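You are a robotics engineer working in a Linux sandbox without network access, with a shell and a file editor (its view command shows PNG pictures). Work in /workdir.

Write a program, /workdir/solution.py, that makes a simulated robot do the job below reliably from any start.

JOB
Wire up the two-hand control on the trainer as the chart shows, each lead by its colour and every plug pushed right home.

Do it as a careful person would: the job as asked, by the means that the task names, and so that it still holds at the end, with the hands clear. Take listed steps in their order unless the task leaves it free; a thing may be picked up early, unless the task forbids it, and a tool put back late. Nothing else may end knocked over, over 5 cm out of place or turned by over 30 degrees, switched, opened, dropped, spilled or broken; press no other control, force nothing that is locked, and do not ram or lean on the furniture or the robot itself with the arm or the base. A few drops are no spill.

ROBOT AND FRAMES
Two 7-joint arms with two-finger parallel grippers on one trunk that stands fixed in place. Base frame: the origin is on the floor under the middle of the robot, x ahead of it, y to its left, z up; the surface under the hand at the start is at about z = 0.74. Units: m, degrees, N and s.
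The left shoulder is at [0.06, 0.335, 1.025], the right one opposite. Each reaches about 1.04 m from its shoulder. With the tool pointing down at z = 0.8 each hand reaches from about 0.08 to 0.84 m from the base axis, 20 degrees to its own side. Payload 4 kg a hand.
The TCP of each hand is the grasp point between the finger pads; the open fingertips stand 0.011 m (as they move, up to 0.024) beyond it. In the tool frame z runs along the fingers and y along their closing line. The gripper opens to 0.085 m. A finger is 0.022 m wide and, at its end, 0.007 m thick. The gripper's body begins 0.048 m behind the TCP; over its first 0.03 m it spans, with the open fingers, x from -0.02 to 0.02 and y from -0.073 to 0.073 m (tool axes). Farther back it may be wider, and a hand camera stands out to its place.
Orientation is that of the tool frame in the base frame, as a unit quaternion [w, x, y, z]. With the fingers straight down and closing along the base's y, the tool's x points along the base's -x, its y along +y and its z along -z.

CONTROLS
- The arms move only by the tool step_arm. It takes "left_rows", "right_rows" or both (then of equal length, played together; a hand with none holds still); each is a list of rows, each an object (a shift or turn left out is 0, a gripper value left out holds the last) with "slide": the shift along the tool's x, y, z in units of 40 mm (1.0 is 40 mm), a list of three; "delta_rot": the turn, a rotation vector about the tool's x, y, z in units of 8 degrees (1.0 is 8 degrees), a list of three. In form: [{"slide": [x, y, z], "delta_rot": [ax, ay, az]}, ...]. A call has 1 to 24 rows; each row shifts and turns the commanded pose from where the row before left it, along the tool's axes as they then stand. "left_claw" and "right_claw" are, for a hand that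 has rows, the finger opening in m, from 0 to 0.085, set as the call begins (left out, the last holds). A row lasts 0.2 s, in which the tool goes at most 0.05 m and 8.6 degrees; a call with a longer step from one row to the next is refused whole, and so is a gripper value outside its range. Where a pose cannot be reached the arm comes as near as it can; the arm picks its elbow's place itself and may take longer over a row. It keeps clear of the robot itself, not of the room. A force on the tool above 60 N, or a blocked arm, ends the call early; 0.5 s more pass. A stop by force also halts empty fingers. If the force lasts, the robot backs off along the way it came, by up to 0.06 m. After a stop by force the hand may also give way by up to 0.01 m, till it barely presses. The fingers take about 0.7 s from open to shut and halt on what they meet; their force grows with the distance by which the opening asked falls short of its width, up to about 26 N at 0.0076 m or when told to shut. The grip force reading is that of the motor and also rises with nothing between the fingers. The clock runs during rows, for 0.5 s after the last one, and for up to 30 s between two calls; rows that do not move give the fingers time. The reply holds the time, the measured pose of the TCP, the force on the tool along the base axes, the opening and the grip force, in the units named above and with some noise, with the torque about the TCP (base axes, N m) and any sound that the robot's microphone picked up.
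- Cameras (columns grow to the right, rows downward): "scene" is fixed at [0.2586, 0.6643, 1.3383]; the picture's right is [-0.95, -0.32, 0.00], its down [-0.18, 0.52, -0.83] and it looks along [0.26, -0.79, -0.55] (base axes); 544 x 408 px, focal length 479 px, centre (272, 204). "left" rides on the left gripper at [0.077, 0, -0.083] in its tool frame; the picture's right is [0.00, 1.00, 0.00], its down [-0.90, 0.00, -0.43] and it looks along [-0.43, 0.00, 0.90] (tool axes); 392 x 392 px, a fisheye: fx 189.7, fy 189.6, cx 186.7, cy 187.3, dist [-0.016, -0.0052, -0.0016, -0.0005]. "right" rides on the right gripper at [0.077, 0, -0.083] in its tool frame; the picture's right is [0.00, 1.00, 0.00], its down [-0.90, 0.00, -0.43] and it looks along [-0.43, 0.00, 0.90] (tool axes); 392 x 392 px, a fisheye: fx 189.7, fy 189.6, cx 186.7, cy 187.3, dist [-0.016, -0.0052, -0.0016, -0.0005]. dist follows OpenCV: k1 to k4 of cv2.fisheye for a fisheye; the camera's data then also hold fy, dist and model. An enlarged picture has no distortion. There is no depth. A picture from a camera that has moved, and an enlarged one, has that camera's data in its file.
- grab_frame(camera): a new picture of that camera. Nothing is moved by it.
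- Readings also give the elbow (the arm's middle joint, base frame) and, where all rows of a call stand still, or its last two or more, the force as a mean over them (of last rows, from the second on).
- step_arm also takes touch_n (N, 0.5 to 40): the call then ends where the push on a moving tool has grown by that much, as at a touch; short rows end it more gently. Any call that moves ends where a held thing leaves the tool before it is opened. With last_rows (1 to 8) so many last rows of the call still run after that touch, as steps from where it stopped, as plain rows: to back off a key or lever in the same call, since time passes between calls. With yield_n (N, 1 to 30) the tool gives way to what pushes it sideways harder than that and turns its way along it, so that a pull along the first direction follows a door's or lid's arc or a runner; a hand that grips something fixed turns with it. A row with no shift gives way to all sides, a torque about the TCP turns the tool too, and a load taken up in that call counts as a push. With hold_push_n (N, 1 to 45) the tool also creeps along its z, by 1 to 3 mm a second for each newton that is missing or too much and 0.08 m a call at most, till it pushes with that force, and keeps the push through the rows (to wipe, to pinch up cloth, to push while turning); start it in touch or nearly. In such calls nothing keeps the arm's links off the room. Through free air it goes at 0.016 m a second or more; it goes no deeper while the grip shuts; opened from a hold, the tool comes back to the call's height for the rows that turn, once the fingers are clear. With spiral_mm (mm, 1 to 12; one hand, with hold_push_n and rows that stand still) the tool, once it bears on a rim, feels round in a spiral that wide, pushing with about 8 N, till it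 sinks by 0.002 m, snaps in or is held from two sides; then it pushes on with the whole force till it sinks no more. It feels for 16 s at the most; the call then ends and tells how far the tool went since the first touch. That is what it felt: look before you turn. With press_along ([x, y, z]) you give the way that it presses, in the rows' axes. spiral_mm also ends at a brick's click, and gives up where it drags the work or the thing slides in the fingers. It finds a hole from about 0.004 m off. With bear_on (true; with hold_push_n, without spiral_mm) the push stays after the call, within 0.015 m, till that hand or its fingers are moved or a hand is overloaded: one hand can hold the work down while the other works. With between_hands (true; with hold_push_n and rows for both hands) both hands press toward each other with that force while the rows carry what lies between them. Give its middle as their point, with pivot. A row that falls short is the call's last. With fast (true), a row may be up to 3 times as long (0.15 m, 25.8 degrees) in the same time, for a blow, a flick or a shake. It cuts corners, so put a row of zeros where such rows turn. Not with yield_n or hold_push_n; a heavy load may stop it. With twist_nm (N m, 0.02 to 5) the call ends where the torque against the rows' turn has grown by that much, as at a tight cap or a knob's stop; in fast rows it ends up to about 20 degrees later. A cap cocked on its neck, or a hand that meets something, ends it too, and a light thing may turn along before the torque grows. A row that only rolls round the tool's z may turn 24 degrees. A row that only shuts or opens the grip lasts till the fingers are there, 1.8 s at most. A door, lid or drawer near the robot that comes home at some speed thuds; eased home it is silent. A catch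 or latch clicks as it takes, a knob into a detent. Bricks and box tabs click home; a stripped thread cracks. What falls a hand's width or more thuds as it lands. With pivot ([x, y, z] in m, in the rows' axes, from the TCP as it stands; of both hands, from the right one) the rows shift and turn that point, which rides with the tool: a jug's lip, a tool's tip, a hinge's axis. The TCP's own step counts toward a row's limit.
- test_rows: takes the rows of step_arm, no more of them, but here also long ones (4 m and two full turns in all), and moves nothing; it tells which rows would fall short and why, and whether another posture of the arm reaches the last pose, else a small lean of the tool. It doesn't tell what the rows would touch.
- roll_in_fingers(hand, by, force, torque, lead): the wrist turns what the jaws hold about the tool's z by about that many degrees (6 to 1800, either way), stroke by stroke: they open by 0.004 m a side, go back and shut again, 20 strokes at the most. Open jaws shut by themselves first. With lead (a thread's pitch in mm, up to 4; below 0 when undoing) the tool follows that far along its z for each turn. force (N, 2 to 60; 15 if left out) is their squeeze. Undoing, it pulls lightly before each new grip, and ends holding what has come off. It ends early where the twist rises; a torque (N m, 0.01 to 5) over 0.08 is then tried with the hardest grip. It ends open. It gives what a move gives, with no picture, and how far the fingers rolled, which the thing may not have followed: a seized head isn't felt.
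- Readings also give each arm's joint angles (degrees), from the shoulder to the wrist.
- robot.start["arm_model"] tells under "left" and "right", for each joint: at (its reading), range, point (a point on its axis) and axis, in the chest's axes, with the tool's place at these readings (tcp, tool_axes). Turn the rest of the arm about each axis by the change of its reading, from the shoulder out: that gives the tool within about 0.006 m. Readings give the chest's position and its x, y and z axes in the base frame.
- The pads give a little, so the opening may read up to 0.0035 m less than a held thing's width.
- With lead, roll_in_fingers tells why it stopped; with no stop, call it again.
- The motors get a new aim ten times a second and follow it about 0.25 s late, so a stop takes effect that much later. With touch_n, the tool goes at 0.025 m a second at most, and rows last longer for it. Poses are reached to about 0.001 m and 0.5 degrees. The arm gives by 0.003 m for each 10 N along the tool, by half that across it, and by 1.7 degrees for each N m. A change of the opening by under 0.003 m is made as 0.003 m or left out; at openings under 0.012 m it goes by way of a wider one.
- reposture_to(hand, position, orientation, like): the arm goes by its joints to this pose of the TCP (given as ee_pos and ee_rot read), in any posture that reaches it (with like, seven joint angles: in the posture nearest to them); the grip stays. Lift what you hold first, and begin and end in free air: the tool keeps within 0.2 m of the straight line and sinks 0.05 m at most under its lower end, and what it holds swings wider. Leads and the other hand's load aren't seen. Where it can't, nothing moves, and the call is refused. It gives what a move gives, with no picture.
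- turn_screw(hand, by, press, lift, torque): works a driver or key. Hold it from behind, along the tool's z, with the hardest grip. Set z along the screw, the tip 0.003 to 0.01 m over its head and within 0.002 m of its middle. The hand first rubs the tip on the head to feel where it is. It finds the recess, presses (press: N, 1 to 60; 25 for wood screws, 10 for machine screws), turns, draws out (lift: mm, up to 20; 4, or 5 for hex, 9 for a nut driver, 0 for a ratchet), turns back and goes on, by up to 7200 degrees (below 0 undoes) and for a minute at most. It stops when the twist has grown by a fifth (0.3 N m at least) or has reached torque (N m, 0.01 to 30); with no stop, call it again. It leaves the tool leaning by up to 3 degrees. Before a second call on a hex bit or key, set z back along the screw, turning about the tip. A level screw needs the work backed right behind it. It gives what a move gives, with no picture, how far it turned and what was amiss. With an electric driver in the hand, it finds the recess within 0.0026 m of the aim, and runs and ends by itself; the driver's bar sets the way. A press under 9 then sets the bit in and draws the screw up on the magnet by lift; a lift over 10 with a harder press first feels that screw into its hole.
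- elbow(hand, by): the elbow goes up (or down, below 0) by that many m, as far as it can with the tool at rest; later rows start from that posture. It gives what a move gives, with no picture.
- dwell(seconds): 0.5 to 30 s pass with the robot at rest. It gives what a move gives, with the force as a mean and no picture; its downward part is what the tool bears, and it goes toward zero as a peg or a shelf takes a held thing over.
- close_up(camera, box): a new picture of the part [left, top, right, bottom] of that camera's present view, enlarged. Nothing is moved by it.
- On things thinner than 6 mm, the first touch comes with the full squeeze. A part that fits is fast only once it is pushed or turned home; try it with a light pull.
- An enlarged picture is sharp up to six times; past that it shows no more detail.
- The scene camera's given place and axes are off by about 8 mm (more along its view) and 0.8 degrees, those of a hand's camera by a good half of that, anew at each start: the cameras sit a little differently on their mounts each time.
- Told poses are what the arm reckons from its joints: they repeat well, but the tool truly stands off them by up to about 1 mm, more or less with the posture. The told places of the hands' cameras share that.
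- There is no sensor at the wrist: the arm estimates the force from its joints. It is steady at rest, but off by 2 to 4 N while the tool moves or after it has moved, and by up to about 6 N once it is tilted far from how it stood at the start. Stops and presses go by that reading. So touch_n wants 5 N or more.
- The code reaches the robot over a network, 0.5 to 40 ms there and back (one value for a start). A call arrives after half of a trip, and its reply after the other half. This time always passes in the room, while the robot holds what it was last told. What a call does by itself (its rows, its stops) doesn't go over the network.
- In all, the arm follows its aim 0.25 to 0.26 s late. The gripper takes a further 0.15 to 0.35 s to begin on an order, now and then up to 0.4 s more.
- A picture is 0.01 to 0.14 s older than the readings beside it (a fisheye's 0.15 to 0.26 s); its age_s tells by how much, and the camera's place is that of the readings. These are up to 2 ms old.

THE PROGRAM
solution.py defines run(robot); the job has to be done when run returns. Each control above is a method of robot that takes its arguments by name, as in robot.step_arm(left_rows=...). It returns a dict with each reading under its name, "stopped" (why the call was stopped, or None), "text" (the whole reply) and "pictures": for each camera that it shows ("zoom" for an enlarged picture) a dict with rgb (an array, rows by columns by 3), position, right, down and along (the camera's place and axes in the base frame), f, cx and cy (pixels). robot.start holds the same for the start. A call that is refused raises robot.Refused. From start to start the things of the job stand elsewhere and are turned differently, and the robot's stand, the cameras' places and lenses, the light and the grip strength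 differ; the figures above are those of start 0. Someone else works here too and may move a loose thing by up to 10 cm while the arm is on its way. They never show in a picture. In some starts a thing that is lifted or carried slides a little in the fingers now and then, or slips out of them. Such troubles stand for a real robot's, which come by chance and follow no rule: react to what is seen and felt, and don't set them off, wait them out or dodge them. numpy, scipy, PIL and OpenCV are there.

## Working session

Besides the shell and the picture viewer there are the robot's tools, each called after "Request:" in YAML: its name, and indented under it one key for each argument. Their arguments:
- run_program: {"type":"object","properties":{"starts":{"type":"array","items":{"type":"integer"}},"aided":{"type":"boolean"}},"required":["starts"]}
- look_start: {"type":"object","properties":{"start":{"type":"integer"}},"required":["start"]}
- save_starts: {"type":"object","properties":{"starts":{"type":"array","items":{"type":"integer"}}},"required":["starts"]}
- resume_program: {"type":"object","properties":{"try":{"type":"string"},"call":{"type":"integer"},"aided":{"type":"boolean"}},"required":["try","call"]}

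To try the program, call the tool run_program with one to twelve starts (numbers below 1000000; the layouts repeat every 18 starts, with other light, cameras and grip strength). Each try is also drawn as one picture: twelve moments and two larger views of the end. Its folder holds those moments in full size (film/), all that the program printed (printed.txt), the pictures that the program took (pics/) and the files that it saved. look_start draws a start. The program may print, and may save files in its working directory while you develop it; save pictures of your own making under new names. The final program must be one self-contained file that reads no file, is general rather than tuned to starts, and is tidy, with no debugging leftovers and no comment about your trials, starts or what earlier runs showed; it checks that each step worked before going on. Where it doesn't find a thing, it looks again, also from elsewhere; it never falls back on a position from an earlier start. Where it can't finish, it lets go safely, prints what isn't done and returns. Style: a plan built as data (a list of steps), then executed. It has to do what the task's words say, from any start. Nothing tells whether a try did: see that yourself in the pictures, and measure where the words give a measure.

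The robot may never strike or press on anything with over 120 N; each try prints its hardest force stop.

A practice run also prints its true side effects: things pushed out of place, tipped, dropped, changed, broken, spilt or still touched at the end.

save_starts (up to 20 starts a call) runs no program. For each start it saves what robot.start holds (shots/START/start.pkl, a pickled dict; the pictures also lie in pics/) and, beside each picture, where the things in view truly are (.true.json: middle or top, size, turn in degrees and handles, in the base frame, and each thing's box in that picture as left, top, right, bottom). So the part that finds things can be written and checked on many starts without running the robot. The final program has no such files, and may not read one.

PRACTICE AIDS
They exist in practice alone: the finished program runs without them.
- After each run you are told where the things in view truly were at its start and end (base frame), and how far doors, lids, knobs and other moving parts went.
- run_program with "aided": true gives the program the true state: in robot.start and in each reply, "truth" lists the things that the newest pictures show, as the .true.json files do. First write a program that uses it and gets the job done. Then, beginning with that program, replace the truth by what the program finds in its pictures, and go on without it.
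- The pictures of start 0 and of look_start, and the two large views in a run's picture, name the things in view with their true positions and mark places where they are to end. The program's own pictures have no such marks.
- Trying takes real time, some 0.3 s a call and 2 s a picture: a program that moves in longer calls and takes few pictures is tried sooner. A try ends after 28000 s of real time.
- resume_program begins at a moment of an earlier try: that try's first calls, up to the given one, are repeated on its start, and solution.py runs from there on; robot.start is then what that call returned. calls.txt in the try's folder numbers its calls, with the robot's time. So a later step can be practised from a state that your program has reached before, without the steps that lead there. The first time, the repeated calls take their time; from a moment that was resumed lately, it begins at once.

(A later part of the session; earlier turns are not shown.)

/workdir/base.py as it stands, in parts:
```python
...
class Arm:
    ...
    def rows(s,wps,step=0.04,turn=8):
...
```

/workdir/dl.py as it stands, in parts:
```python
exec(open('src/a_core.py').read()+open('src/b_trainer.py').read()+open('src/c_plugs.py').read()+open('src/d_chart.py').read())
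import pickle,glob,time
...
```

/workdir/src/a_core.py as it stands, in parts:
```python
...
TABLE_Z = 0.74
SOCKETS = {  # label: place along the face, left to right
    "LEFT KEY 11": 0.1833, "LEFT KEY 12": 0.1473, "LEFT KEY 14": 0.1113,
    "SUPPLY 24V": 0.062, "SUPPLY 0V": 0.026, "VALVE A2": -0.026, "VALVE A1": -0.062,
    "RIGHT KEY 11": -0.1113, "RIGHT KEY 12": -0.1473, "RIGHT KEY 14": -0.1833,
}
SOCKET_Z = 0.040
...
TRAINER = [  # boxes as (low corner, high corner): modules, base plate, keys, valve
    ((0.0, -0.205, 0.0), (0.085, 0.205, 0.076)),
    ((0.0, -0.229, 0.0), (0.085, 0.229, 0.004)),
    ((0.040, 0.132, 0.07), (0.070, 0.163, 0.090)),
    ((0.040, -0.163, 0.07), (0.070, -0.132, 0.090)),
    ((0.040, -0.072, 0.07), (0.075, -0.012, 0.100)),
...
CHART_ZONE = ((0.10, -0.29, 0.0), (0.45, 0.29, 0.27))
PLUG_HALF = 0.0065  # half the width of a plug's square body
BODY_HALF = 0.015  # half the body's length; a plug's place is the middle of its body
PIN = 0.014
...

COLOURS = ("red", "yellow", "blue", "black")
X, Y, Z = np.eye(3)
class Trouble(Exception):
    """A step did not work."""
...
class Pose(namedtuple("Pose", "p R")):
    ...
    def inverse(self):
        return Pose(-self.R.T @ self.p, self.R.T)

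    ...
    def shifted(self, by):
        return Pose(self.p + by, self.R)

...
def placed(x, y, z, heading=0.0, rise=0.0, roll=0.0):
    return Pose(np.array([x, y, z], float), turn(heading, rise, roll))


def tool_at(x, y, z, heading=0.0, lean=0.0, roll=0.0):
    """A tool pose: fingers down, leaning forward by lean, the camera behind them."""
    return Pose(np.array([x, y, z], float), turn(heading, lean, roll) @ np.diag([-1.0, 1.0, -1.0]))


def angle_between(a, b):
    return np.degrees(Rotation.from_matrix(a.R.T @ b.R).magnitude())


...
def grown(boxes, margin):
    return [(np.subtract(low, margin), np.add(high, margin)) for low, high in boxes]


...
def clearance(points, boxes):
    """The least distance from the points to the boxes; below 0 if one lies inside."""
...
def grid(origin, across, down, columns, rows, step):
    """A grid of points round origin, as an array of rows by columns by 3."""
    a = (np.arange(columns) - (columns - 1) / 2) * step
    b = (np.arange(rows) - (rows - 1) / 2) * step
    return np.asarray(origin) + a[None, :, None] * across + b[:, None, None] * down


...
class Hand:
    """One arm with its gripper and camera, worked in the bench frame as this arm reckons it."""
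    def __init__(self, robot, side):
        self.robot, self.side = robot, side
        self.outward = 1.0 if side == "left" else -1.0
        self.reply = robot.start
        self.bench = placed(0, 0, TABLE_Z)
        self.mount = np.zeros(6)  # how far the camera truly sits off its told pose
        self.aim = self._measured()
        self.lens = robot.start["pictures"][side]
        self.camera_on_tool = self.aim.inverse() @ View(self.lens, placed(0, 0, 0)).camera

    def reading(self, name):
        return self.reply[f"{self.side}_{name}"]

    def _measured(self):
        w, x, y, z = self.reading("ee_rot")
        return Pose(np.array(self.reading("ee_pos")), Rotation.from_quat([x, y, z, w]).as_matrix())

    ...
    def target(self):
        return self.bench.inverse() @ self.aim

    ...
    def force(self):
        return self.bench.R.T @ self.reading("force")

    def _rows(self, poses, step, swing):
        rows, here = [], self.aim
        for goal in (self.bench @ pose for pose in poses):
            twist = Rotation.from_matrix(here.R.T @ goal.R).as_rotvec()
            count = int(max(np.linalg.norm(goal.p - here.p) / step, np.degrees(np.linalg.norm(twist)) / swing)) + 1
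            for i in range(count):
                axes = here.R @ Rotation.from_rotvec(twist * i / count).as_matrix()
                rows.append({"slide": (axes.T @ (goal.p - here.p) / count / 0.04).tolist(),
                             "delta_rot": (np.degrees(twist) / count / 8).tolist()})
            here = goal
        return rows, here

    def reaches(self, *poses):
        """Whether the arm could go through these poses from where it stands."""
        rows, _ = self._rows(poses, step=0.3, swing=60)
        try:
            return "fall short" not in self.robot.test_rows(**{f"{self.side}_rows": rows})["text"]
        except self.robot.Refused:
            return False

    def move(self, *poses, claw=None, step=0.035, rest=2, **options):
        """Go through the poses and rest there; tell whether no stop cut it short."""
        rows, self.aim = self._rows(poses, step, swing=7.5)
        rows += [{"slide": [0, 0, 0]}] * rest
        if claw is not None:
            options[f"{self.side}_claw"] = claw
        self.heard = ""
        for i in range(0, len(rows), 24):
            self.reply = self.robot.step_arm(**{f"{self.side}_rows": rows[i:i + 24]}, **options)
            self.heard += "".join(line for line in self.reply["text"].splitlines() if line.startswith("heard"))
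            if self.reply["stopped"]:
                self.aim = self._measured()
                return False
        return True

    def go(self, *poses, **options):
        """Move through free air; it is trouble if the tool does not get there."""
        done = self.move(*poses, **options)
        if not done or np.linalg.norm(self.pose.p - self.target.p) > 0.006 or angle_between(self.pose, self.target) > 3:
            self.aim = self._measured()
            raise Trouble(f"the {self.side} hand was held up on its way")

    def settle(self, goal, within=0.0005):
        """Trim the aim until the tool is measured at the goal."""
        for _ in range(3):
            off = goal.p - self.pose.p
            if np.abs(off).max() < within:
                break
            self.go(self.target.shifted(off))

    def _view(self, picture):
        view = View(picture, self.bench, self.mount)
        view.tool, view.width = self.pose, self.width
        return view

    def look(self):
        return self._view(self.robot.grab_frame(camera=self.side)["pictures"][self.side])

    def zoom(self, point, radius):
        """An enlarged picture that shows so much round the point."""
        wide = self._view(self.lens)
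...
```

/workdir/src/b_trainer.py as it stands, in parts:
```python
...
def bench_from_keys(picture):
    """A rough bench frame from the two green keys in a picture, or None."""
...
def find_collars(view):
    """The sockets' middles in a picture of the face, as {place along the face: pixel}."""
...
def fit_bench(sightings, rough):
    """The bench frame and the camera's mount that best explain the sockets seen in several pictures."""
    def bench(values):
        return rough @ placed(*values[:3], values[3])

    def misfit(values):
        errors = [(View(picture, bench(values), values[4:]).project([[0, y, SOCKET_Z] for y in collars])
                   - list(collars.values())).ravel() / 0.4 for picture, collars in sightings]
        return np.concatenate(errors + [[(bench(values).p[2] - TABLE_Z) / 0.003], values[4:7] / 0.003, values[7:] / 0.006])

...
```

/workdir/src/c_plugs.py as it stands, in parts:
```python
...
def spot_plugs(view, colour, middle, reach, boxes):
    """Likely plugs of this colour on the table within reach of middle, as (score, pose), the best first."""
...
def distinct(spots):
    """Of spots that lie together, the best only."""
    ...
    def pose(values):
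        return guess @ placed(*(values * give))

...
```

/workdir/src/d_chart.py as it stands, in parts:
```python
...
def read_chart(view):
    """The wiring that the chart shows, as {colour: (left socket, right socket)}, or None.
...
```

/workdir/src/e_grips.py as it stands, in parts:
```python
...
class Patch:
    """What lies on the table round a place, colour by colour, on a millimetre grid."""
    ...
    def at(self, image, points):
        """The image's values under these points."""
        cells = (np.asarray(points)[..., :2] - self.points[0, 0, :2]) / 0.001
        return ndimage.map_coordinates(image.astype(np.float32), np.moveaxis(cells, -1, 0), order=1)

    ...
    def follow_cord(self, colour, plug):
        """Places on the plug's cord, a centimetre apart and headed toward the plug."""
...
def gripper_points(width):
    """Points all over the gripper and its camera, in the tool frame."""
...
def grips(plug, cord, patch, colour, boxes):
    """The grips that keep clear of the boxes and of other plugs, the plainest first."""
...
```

```bash
cd /workdir && python3 - <<'E'
s=open('src/a_core.py').read()
old=s[s.index("    def move(self"):s.index("    def settle")]
new='''    def move(self, *poses, claw=None, step=0.035, rest=2, **options):
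        """Go through the poses and rest there; tell whether no stop cut it short."""
        rows, self.aim = self._rows(poses, step, swing=7.5)
        rows += [{"slide": [0, 0, 0]}] * rest
        if claw is not None:
            options[f"{self.side}_claw"] = claw
        for i in range(0, len(rows), 24):
            self.reply = self.robot.step_arm(**{f"{self.side}_rows": rows[i:i + 24]}, **options)
            self.heard += "".join(line for line in self.reply["text"].splitlines() if line.startswith("heard"))
            if self.reply["stopped"]:
                self.relax()
                return False
        return True

    def relax(self):
        """Reckon on from where the tool is."""
        self.aim = self._measured()

    def go(self, *poses, **options):
        """Move through free air; it is trouble if the tool does not get there."""
        for way in (poses, poses[-1:]):
            if not self.move(*way, **options):
                raise Trouble(f"the {self.side} hand was stopped: {self.reply['stopped']}")
            if np.linalg.norm(self.pose.p - self.target.p) < 0.005 and angle_between(self.pose, self.target) < 3:
                return
            self.relax()
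        raise Trouble(f"the {self.side} hand fell short")

    def way_to(self, goal, height=TRAVEL_Z):
        """A way that rises clear of the trainer, crosses over and comes down to the goal."""
        here = self.target
        height = max(height, min(here.p[2], goal.p[2]))
        up, over = (pose.shifted(max(height - pose.p[2], 0) * Z) for pose in (here, goal))
        return [up, over, goal]

    def travel(self, goals, **options):
        """Go to the first of the goals that is in reach; tell whether one was."""
        for goal in goals:
            if self.reaches(*self.way_to(goal)):
                self.go(*self.way_to(goal), **options)
                return True
        return False

'''
s=s.replace(old,new)
s=s.replace("        self.aim = self._measured()\n        self.lens","        self.aim = self._measured()\n        self.heard = \"\"\n        self.lens")
s=s.replace('''            count = int(max(np.linalg.norm(goal.p - here.p) / step, np.degrees(np.linalg.norm(twist)) / swing)) + 1
''','''            count = int(max(np.linalg.norm(goal.p - here.p) / step, np.degrees(np.linalg.norm(twist)) / swing) + 0.9999)
''')
s=s.replace('''        try:
            return "fall short" not in''','''        try:
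            return not rows or "fall short" not in''')
s=s.replace('''COLOURS = (''','''TRAVEL_Z = 0.125  # the TCP's height at which empty fingers pass over the trainer
CARRY_Z = 0.085  # the TCP's height at which a held plug passes over plugged leads
LANE_X = -0.09  # plugs are carried along the face at this distance
OPEN = 0.085

COLOURS = (''')
open('src/a_core.py','w').write(s)
s=open('src/b_trainer.py').read()
s=s.replace("(bench(values).p[2] - TABLE_Z) / 0.003]","(bench(values).p[2] - TABLE_Z) / 0.001]")
open('src/b_trainer.py','w').write(s)
E
cat > src/f_job.py <<'E'
# ----------------------------------------------------------------------------------------
# The job
# ----------------------------------------------------------------------------------------

Step = namedtuple("Step", "action colour socket", defaults=(None, None))

LOOKOUTS = [(-0.06, 0.08), (-0.06, -0.08), (-0.06, 0.27), (-0.06, -0.27), (0.03, 0.34), (0.03, -0.34),
            (-0.08, 0.44), (-0.08, -0.44), (-0.13, 0.17), (-0.13, -0.17), (0.02, 0.02)]
UPRIGHT = tool_at(0, 0, 0)
SLIDES = [np.array([along, 0, sag, 0, rise, 0]) for rise in (0, -12, 12, -28, 28)
          for along, sag in ((0, 0), (0.005, 0), (-0.005, 0), (0, -0.004))]


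def plug_at(socket, gap=0.0):
    """The pose of a plug that lacks so much of being home."""
    return placed(-BODY_HALF - gap, SOCKETS[socket], SOCKET_Z)


class Job:
    """The steps' actions. Each checks its own result and raises Trouble if that is wanting."""

    def __init__(self, robot):
        self.robot = robot
        self.hands = [Hand(robot, "left"), Hand(robot, "right")]
        self.hand = None  # the hand at work; the other one is parked
        self.wiring = {}
        self.seated = {}  # socket: colour
        self.misses = 0  # grips that failed since the last good one

    # -- the hands

    def park(self, hand):
        goal = hand.bench.inverse() @ tool_at(0.36, 0.46 * hand.outward, TABLE_Z + 0.28, 30 * hand.outward)
        hand.go(*hand.way_to(goal, height=0.2), claw=OPEN)

    def use(self, hand):
        if hand is not self.hand:
            self.park(self.hands[hand is self.hands[0]])
            self.hand = hand
        return hand

    def hands_for(self, y, heading=0.0):
        """Both hands, the better placed one first; each wrist turns most freely outward."""
        return sorted(self.hands, key=lambda hand: -hand.outward * (y + 0.002 * heading) - 0.12 * (hand is self.hand))

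    def blinds(self):
        """The boxes in front of which no loose plug is looked for."""
        plugs = [((-0.043, SOCKETS[s] - 0.008, 0.032), (0.0, SOCKETS[s] + 0.008, 0.048)) for s in self.seated]
        return grown(TRAINER + plugs, 0.002) + [CHART_ZONE]

    def obstacles(self):
        return TRAINER + [((-0.045, SOCKETS[s] - 0.006, 0.0), (0.0, SOCKETS[s] + 0.006, 0.046)) for s in self.seated]

    def let_go(self):
        """Put down whatever the working hand holds and lift it clear."""
        hand = self.hand
        if hand is None:
            return
        hand.relax()
        if hand.width < 0.02 and hand.reading("finger_force") > 8:
            here = hand.pose
            if here.p[2] > 0.04 and abs(here.p[1]) < 0.27 and here.p[0] > LANE_X:
                hand.move(here.shifted((LANE_X - here.p[0]) * X), step=0.005, touch_n=25)
            if hand.width > 0.002:
                hand.move(hand.target.shifted((0.028 - hand.target.p[2]) * Z), step=0.005, touch_n=6)
            hand.move(claw=0.024, rest=3)
        hand.move(hand.target.shifted(max(TRAVEL_Z - hand.target.p[2], 0) * Z), step=0.02)

    # -- the trainer and its chart

    def find_trainer(self, step):
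        """Find the trainer by its keys, then let each hand measure it by its sockets."""
        pictures = [self.robot.start["pictures"][name] for name in ("left", "right", "scene")]
        rough = next(filter(None, map(bench_from_keys, pictures)), None) or self.look_for_keys()
        for hand in self.hands[::-1]:
            hand.bench = rough
            self.use(hand)
            sightings = []
            for x, y, heading, lean in ((-0.07, 0, 0, 40), (-0.05, -0.13, 0, 10), (-0.05, 0, 30, 20), (-0.05, 0, -30, 20),
                                        (-0.04, 0, 0, 0), (-0.05, 0.13, 0, 10)):
                if hand.travel([tool_at(x, y * hand.outward, TRAVEL_Z, heading * share, lean) for share in (1, 0.5)]):
                    view = hand.look()
                    collars = find_collars(view)
                    if collars:
                        sightings.append((view.picture, collars))
                        hand.bench, hand.mount, error = fit_bench(sightings, rough)
            if len(sightings) < 3 or error > 0.6:
                raise Trouble("the trainer's sockets are not seen clearly")
            rough = hand.bench

    def look_for_keys(self):
        for hand, x, y in itertools.product(self.hands, (0.5, 0.4, 0.6), (0.0, 0.15)):
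            if self.use(hand).travel([hand.bench.inverse() @ tool_at(x, y * hand.outward, TABLE_Z + 0.32)]):
                rough = bench_from_keys(hand.look().picture)
                if rough:
                    return rough
        raise Trouble("the trainer is not to be seen")

    def study_chart(self, step):
        hand = self.hand
        for x, y, z, lean in ((0, 0, 0.22, 55), (0, 0.1, 0.24, 50), (0, -0.1, 0.24, 50), (-0.04, 0, 0.27, 40)):
            if hand.travel([tool_at(x, y, z, 0, lean)]):
                self.wiring = read_chart(hand.zoom(np.array([0.25, y, 0.14]), 0.27))
                if self.wiring:
                    return
        raise Trouble("the chart cannot be read")

    # -- taking a plug

    def search(self, colour, side):
        """Likely loose plugs of this colour, the one farthest to this side first."""
        loose = 2 - list(self.seated.values()).count(colour)
        likely = sum(SOCKETS[socket] for socket in self.wiring[colour]) + 0.01 * self.hand.outward
        spots = []
        for looks, (x, y) in enumerate(sorted(LOOKOUTS, key=lambda at: abs(at[1] - likely) + 2 * abs(at[0] + 0.06))):
            hand = self.use(self.hands_for(y)[0])
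            if hand.travel([tool_at(x, y, 0.17, heading * hand.outward) for heading in (0, 30)], claw=OPEN):
                view = hand.look()
                spots = distinct(spots + spot_plugs(view, colour, view.camera.p + 0.03 * X, 0.28, self.blinds()))
            sure = [pose for score, pose in spots if score > 0.86][:loose]
            if len(sure) == loose or (sure and looks > 3):
                break
        sure.sort(key=lambda pose: -side * pose.p[1])
        return sure + [pose for _, pose in spots[len(sure):len(sure) + 6]]

    def inspect(self, colour, spot):
        """Look closely at a likely plug; give its pose and the picture, or None."""
        hand = self.hand
        x, y = min(spot.p[0] + 0.05, 0.03), spot.p[1]
        goals = [tool_at(x - back, y - aside * hand.outward, TRAVEL_Z, heading * hand.outward)
                 for back, aside, heading in ((0, 0, 0), (0, 0, 30), (0.05, 0, 0), (0.06, 0.05, 30), (0.03, -0.08, 0))]
        if not hand.travel(goals, claw=OPEN):
            return None
        view = hand.zoom(spot.p, 0.055)
        fits = [fit_plug(view, colour, guess, (0.01, 0.01, 0.002, 20, 3, 2))
                for guess in [spot] + [pose for _, pose in spot_plugs(view, colour, spot.p, 0.06, self.blinds())[:2]]]
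        plug, share = max(fits, key=lambda fit: fit[1] - 6 * np.linalg.norm(fit[0].p - spot.p))
        return (plug, view) if share > 0.55 else None

    def choose_grip(self, colour, plug, view):
        hand = self.hand
        cord = Patch(hand.look(), plug.p, 0.14, self.blinds()).follow_cord(colour, plug)
        options = grips(plug, cord, Patch(view, plug.p, 0.06, self.blinds()), colour, self.obstacles())
        beyond = set()
        for grip in itertools.islice(options, 4 * self.misses, None):
            posture = tuple(grip.tool.R.round(1).ravel())
            if posture not in beyond:
                if hand.reaches(*hand.way_to(grip.tool)):
                    return grip
                beyond.add(posture)
            if len(beyond) > 30:
                break
        return None

    def take(self, colour, side):
        """Lift a loose plug of this colour; give its pose in the hand and the grip."""
        for spot in self.search(colour, side):
            for hand in self.hands_for(spot.p[1], spot.heading):
                self.use(hand)
                seen = self.inspect(colour, spot)
                grip = seen and self.choose_grip(colour, *seen)
                if grip:
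                    return self.grasp(colour, seen[0], grip), grip
                if not seen and np.linalg.norm(hand.pose.p[:2] - spot.p[:2]) < 0.13:
                    break
        self.misses = 0
        raise Trouble(f"no loose {colour} plug can be taken")

    def grasp(self, colour, plug, grip):
        hand, tool = self.hand, grip.tool
        hand.go(*hand.way_to(tool.shifted(0.04 * Z)), claw=grip.opening)
        if not grip.on_cord:
            again, share = fit_plug(hand.zoom(plug.p, 0.04), colour, plug, (0.005, 0.005, 0.001, 8, 3, 2))
            if share < 0.4 or np.linalg.norm(again.p - plug.p) > 0.005:
                raise Trouble(f"the {colour} plug has moved")
            tool, plug = tool.shifted((again.p - plug.p) * [1, 1, 0]), again
        self.misses += 1
        hand.go(tool.shifted(0.02 * Z), rest=1)
        down = hand.move(tool.shifted(hand.target.p - hand.pose.p), step=0.005, touch_n=8)
        if not down and hand.pose.p[2] > tool.p[2] + 0.003:
            raise Trouble(f"something is in the way beside the {colour} plug")
        if not down:
            hand.move(hand.pose.shifted(0.001 * Z))
        hand.move(claw=0.0, rest=4)
        if not (0.001 < hand.width < 0.009 if grip.on_cord else 0.0115 < hand.width < 0.0146):
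            hand.move(claw=grip.opening, rest=3)
            raise Trouble(f"the fingers shut at {hand.width * 1000:.1f} mm on the {colour} lead")
        lying = (hand.pose @ UPRIGHT).inverse() @ (grip.spot if grip.on_cord else plug)
        here = hand.target
        lifted = here.shifted((CARRY_Z - here.p[2]) * Z)
        self.carry(lifted, lifted.shifted(min(LANE_X - here.p[0], 0) * X))
        self.misses = 0
        return UPRIGHT @ placed(lying.p[0], 0, lying.p[2], 0, lying.rise)

    def carry(self, *poses):
        """Move what the hand holds, gently enough to notice a snag."""
        self.hand.go(*poses, step=0.02, touch_n=10)
        if self.hand.width < 0.001:
            raise Trouble("the plug slipped out of the fingers")

    def in_hand(self, colour, held, view=None):
        """The plug's pose in the hand as the camera sees it now."""
        hand = self.hand
        guess = hand.pose @ held
        view = view or hand.zoom(guess.p, 0.032)
        plug, share = fit_plug(view, colour, guess, (0.002, 0.002, 0.001, 1.5, 2, 1), held=True)
        if share < 0.85:
            slid, slid_share = fit_plug(view, colour, guess, (0.008, 0.002, 0.004, 1.5, 20, 1), SLIDES, held=True)
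            if slid_share > share + 0.08:
                plug, share = slid, slid_share
        if share < 0.45:
            raise Trouble(f"the {colour} plug is not seen in the fingers")
        return hand.pose.inverse() @ plug

    def lay_down(self, colour, held, x, y, sideways=0.05):
        """Lay the held plug, pointing at the trainer, on a free place near x, y."""
        hand = self.hand
        heading = (hand.pose @ held).heading
        turned = [heading * share for share in (0, 0.25, 0.5, 0.75, 1)]
        ways = [placed(x, y, CARRY_Z - 0.019, heading) @ held.inverse() for heading in turned]
        over = next((way for way in ways if hand.reaches(way, way.shifted(-0.06 * Z))), hand.target)
        self.carry(over)
        patch = Patch(hand.look(), (hand.pose @ held).p, 0.12, self.blinds())
        taken, room = patch.others(colour), grid((hand.pose @ held).p - 0.005 * X, X, Y, 36, 26, 0.002)
        shifts = [np.array([dx, dy, 0]) for dx in (0, -0.02, -0.04, 0.015) for dy in np.linspace(-sideways, sideways, 7)]
        over = over.shifted(min(shifts, key=lambda by: patch.at(taken, room + by).mean() + 0.6 * np.linalg.norm(by)))
        drop = min((over @ held).p[2] - PLUG_HALF, over.carry(gripper_points(hand.width))[:, 2].min()) - 0.001
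        self.carry(over, over.shifted((0.02 - drop) * Z))
        hand.move(over.shifted(-drop * Z), step=0.005, touch_n=6)
        hand.move(claw=hand.width + 0.012, rest=3)
        hand.go(hand.target.shifted((TRAVEL_Z - hand.target.p[2]) * Z), step=0.02)

    # -- plugging

    def can_plug(self, held, socket):
        """Whether a plug that is held like this can be pushed home."""
        tool = plug_at(socket) @ held.inverse()
        grip = (tool @ UPRIGHT).inverse() @ plug_at(socket)
        return (-16 < grip.rise < 10 and -0.007 < grip.p[0] < 0.011 and grip.p[2] > -0.0245
                and clearance(tool.carry(gripper_points(0.023)), self.obstacles()) > 0.0008)

    def insert(self, colour, socket, held):
        """Line the held plug up with the socket by eye and push it home; give held anew if that fails."""
        hand = self.hand
        before = plug_at(socket, PIN + 0.008)
        self.carry(tool_at(LANE_X, before.p[1], CARRY_Z), tool_at(LANE_X + 0.02, before.p[1], CARRY_Z - 0.01))
        held = self.in_hand(colour, held)
        for _ in range(4):
            if not self.can_plug(held, socket):
                break
            self.carry(before.shifted(-0.008 * X) @ held.inverse(), before @ held.inverse())
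            view = hand.zoom(before.p + 0.012 * X, 0.038)
            held, reckoned = self.in_hand(colour, held, view), held
            if np.linalg.norm(held.p - reckoned.p) > 0.003 or angle_between(held, reckoned) > 5:
                continue
            middle, share = fit_socket(view, SOCKETS[socket])
            start = plug_at(socket, PIN + 0.003)
            if share > 0.5:
                start = start.shifted((middle - start.p) * [0, 1, 1])
            start = start @ held.inverse()
            hand.go(start, step=0.005)
            hand.settle(start)
            if self.push_home(PIN + 0.003):
                return None
            hand.move(start.shifted(-0.012 * X), step=0.004)
            held = self.in_hand(colour, held)
        self.carry(hand.target.shifted((LANE_X - hand.target.p[0]) * X))
        return held

    def push_home(self, way):
        """Push the held plug on by this much, till it snaps in; tell whether it got there."""
        hand = self.hand
        aim, start = hand.target, hand.pose.p[0]
        hand.heard = ""
        if way > PIN:
            hand.move(aim.shifted(0.011 * X), step=0.002)
            if hand.pose.p[0] - start < 0.0058:
                hand.move(hand.pose.shifted(0.001 * X), rest=1)
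                hand.move(rest=6, hold_push_n=22, spiral_mm=4, press_along=(hand.pose.R.T @ X).tolist())
                hand.relax()
                if hand.pose.p[0] - start < 0.0075:
                    return False
                aim = hand.pose.shifted((start - hand.pose.p[0]) * X)
        for squeeze in (0.011, 0.014, 0.018):
            if "snap" in hand.heard or hand.force[0] < -38:
                break
            hand.move(aim.shifted((way + squeeze) * X), step=0.002)
        home = "snap" in hand.heard or hand.pose.p[0] - start > way - 0.0015
        hand.move(hand.target.shifted((hand.pose.p[0] - hand.target.p[0]) * X), step=0.004)
        return home

    def release(self):
        hand = self.hand
        hand.move(claw=0.023, rest=3)
        hand.go(hand.target.shifted((TRAVEL_Z - hand.target.p[2]) * Z), step=0.015)

    def plug_in_socket(self, colour, socket):
        """The pose of the plug that sticks in this socket, seen from above, or None."""
        home = plug_at(socket)
        hand = self.use(self.hands_for(home.p[1])[0])
        starts = [np.array([-gap, 0, 0, 0, 0, 0]) for gap in (0, 0.004, 0.008, 0.012)]
        for x, aside in ((0.0, 0.0), (0.015, 0.03), (-0.01, -0.03)):
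            if hand.travel([tool_at(x, home.p[1] + aside, TRAVEL_Z)], claw=0.06):
                plug, share = fit_plug(hand.zoom(home.p, 0.04), colour, home, (0.02, 0.002, 0.0006, 3, 2, 1), starts)
                if share > 0.55 and abs(plug.p[1] - home.p[1]) < 0.004:
                    return plug
        return None

    def is_home(self, colour, socket):
        """Look whether the plug is right home, and push it home if it only sticks in the socket."""
        for _ in range(3):
            self.seated.pop(socket, None)
            plug = self.plug_in_socket(colour, socket)
            if plug is None:
                return False
            self.seated[socket] = colour
            gap = -BODY_HALF - plug.p[0]
            if gap < 0.002:
                return True
            hand, tool = self.hand, tool_at(plug.p[0] - 0.002, plug.p[1], SOCKET_Z + 0.019)
            hand.go(*hand.way_to(tool.shifted(0.025 * Z)), claw=0.023)
            hand.go(tool, step=0.005, touch_n=8)
            hand.move(claw=0.0, rest=4)
            self.push_home(min(gap, PIN))
            self.release()
        raise Trouble(f"the {colour} plug does not go home in {socket}")

    def connect(self, step):
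        """Plug one end of a lead into its socket."""
        colour, socket = step.colour, step.socket
        if socket in self.seated and self.is_home(colour, socket):
            return
        side = 1 if socket == self.wiring[colour][0] else -1
        for _ in range(4):
            held, grip = self.take(colour, side)
            hand = self.hand
            if not grip.on_cord and self.can_plug(held, socket) and hand.reaches(
                    tool_at(LANE_X, SOCKETS[socket], CARRY_Z), plug_at(socket, -0.015) @ held.inverse()):
                held = self.insert(colour, socket, held)
                if held is None:
                    self.release()
                    if self.is_home(colour, socket):
                        return
                    raise Trouble(f"the {colour} plug did not stay in {socket}")
            here = (hand.pose @ held).p
            back = -0.04 * grip.on_cord
            self.lay_down(colour, held, LANE_X + back, here[1] + np.clip(SOCKETS[socket] - here[1], -0.02, 0.02))
        raise Trouble(f"the {colour} plug found no good hold")

    def set_aside(self, step):
        """Lay a lead's free end beside its plugged end, out of the way of the other leads."""
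        held, grip = self.take(step.colour, 1)
        beside = SOCKETS[step.socket] - np.sign(SOCKETS[step.socket]) * 0.036
        self.lay_down(step.colour, held if grip.on_cord else self.in_hand(step.colour, held), -0.10, beside, 0.012)

    def stand_clear(self, step):
        for hand in self.hands:
            self.park(hand)
        self.hand = None

    def execute(self, plan, tries=5):
        """Carry out the steps in turn, each till it works; give those that did not."""
        undone = []
        for step in plan:
            for _ in range(tries):
                try:
                    step.action(self, step)
                    break
                except (Trouble, self.robot.Refused) as trouble:
                    print(f"{step.action.__name__} {step.colour or ''} {step.socket or ''}: {trouble}")
                    self.let_go()
            else:
                undone.append(step)
        return undone


def wiring_plan(wiring):
    """The steps of the wiring, in an order in which no plugged lead comes to lie on a loose one.

    The longest lead spans the others' sockets. Its left end goes in first and its right end waits beside
    that, till the leads that lie clear of it are in. Each lead's inner socket is served first.
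    """
    def places(colour):
        return [SOCKETS[socket] for socket in wiring[colour]]

    def both_ends(colours):
        return [Step(Job.connect, colour, socket) for colour in colours
                for socket in sorted(wiring[colour], key=lambda socket: abs(SOCKETS[socket]))]

    longest = max(wiring, key=lambda colour: np.ptp(places(colour)))
    first, last = wiring[longest]
    others = sorted(set(wiring) - {longest}, key=lambda colour: abs(sum(places(colour))))
    clear = [colour for colour in others if max(places(colour)) < SOCKETS[first] - 0.06]
    return ([Step(Job.connect, longest, first), Step(Job.set_aside, longest, first)] + both_ends(clear)
            + [Step(Job.connect, longest, last)] + both_ends(colour for colour in others if colour not in clear))


def run(robot):
    job = Job(robot)
    if job.execute([Step(Job.find_trainer)], tries=2) or job.execute([Step(Job.study_chart)], tries=2):
        print("Not done: no lead is plugged in.")
    else:
        plan = wiring_plan(job.wiring)
        job.execute(plan)
        review = sorted((step for step in plan if step.action is Job.connect), key=lambda step: -SOCKETS[step.socket])
        for step in job.execute(review, tries=3):
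            print(f"Not done: the {step.colour} plug is not home in {step.socket}.")
    job.execute([Step(Job.stand_clear)], tries=2)
E
cat > src/z_dev.py <<'E'


# ---- development hooks
import time as _time, pickle as _pickle
np.set_printoptions(precision=1,suppress=True,linewidth=200)
_LOG=open('log.txt','w');_V=[]
def _p(*a):
    print(f"[{_J.hand.reply['time_s'] if _J and _J.hand else 0:.0f}]",*a,file=_LOG,flush=True)
_J=None
def _fmt(p): return f"({p.p[0]*1000:.1f},{p.p[1]*1000:.1f},{p.p[2]*1000:.1f} h{p.heading:.1f} r{p.rise:.1f})"
def _wrap(cls,name,after=None,before=None):
    f=getattr(cls,name)
    def g(self,*a,**k):
        if before:before(self,*a,**k)
        r=f(self,*a,**k)
        if after:after(self,r,*a,**k)
        return r
    g.__name__=name;setattr(cls,name,g)
def _init(s,r,*a):
    global _J;_J=s
_wrap(Job,'__init__',_init)
_wrap(Job,'connect',before=lambda s,st:_p('== connect',st.colour,st.socket))
_wrap(Job,'set_aside',before=lambda s,st:_p('== aside'))
_wrap(Job,'let_go',before=lambda s:_p('!! let_go',__import__('sys').exc_info()[1]))
_wrap(Job,'find_trainer',lambda s,r,st:[_p('bench',h.side,(h.bench.p*1000),round(h.bench.heading,2),h.mount[:3]*1000,np.degrees(h.mount[3:])) for h in s.hands])
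_wrap(Job,'search',lambda s,r,*a:_p('search',a,[_fmt(p) for p in r[:3]]))
def _g(s,r,c,plug,v):
    if r is None:_p('grip NONE',s.hand.side);return
    e=Rotation.from_matrix((plug.inverse()@r.tool@UPRIGHT).R).as_euler('ZYX',degrees=True)
    _p('grip',s.hand.side,_fmt(plug),'along %.0f skew %.0f lean %.0f roll %.0f w %.0f z %.1f'%((plug.inverse()@r.spot).p[0]*1000,e[0],-e[1],e[2],r.opening*1000,r.tool.p[2]*1000),'CORD'*r.on_cord)
_wrap(Job,'choose_grip',_g)
_wrap(Job,'grasp',lambda s,r,*a:_p('held',_fmt(UPRIGHT@r),s.hand.width))
_wrap(Job,'lay_down',before=lambda s,c,h,*a:_p('lay_down',a))
_wrap(Job,'push_home',lambda s,r,w:_p('push',r,s.hand.heard,'end',_fmt(s.hand.pose@UPRIGHT)),lambda s,w:_p('start',_fmt(s.hand.pose@UPRIGHT)))
def _mv(h,r,*a,**k):
    if not r or k.get('step')==0.002 or 'spiral_mm' in k or 'heard' in h.reply['text']:
        _p('  move',h.side,k,_fmt(h.pose@UPRIGHT),'F',h.force,'w',h.width,h.reply['stopped'] or '',[l for l in h.reply['text'].splitlines() if l.startswith('heard')] or '')
_wrap(Hand,'move',_mv)
def _vw(h,v,pic):
    if pic is not h.lens:
        v.n=len(_V);_V.append(dict(pic=pic,tool=tuple(v.tool),width=v.width,side=h.side,bench=tuple(h.bench),mount=h.mount,t=h.reply['time_s'],fits=[]))
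_wrap(Hand,'_view',_vw)
_fit_plug=fit_plug
def fit_plug(view,colour,guess,give,starts=(np.zeros(6),),held=False):
    r=_fit_plug(view,colour,guess,give,starts,held)
    _V[view.n]['fits'].append((colour,tuple(guess),tuple(r[0]),r[1],held,give))
    _p('  fit v%d'%view.n,colour,'held' if held else '',_fmt((view.tool@UPRIGHT).inverse()@r[0] if held else r[0]),'%.2f'%r[1]);return r
_fit_socket=fit_socket
def fit_socket(view,place):
    r=_fit_socket(view,place);_p('  socket',(r[0]-[0,place,SOCKET_Z])*1000,'%.2f'%r[1]);return r
_run=run
def run(robot):
    t0=_time.time()
    try:_run(robot)
    finally:
        _pickle.dump(_V,open('views.pkl','wb'));print('seated',len(_J.seated),'views',len(_V),'real %.0f s'%(_time.time()-t0))
E
cat > build.sh <<'E'
#!/bin/sh
cd /workdir
if [ "$1" = final ]; then cat src/a_core.py src/b_trainer.py src/d_chart.py src/c_plugs.py src/e_grips.py src/f_job.py > solution.py
else cat src/a_core.py src/b_trainer.py src/d_chart.py src/c_plugs.py src/e_grips.py src/f_job.py src/z_dev.py > solution.py; fi
python3 -m py_compile solution.py && wc -l solution.py
E
chmod +x build.sh; ./build.sh; python3 -m pyflakes solution.py 2>&1 | head
```

```text
1210 solution.py
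python3.13: No module named pyflakes
```

Request:
run_program:
  starts: [0]

```text
start 0: the program ran to its end; ended at 468 s after 351 calls; force stops 0; side effects: none; picture: runs/011_start0/film.png
truly, at the start (base frame, m): red patch lead middle [0.52, 0.237, 0.743]; red patch plug middle [0.605, 0.206, 0.746], turned -83.0 degrees; red patch plug middle [0.595, 0.286, 0.746], turned -83.0 degrees; black patch lead middle [0.453, 0.04, 0.743]; black patch plug middle [0.554, 0.134, 0.746], turned -94.0 degrees; black patch plug middle [0.541, -0.066, 0.746], turned -94.0 degrees; yellow patch lead middle [0.484, -0.303, 0.743]; yellow patch plug middle [0.533, -0.379, 0.746], turned -121.0 degrees; yellow patch plug middle [0.574, -0.311, 0.746], turned -121.0 degrees; blue patch lead middle [0.397, -0.125, 0.743]; blue patch plug middle [0.481, -0.134, 0.746], turned -75.0 degrees; blue patch plug middle [0.466, -0.076, 0.746], turned -76.0 degrees; right trainer key middle [0.675, -0.167, 0.822], slid to -0.0 (shut 0.0, open 0.004); left trainer key middle [0.675, 0.128, 0.822], slid to -0.0 (shut 0.0, open 0.004)
truly, at the end (base frame, m): red patch lead middle [0.53, 0.102, 0.77]; red patch plug middle [0.607, 0.042, 0.78], turned -90.0 degrees; red patch plug middle [0.607, 0.164, 0.78], turned -90.0 degrees; black patch lead middle [0.519, -0.019, 0.763]; black patch plug middle [0.607, 0.092, 0.78], turned -90.0 degrees; black patch plug middle [0.607, -0.131, 0.78], turned -90.0 degrees; yellow patch lead middle [0.531, -0.142, 0.768]; yellow patch plug middle [0.607, -0.203, 0.78], turned -90.0 degrees; yellow patch plug middle [0.607, -0.082, 0.78], turned -90.0 degrees; blue patch lead middle [0.528, -0.019, 0.77];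 blue patch plug middle [0.607, -0.046, 0.78], turned -90.0 degrees; blue patch plug middle [0.607, 0.006, 0.78], turned -90.0 degrees
truly, parts that move: right trainer key slides from 0 (shut) to 4 (open) mm: -0 at the start, -0 to -0 on the way, -0 at the end; left trainer key slides from 0 (shut) to 4 (open) mm: -0 at the start, -0 to -0 on the way, -0 at the end
seated 8 views 89 real 668 s
```

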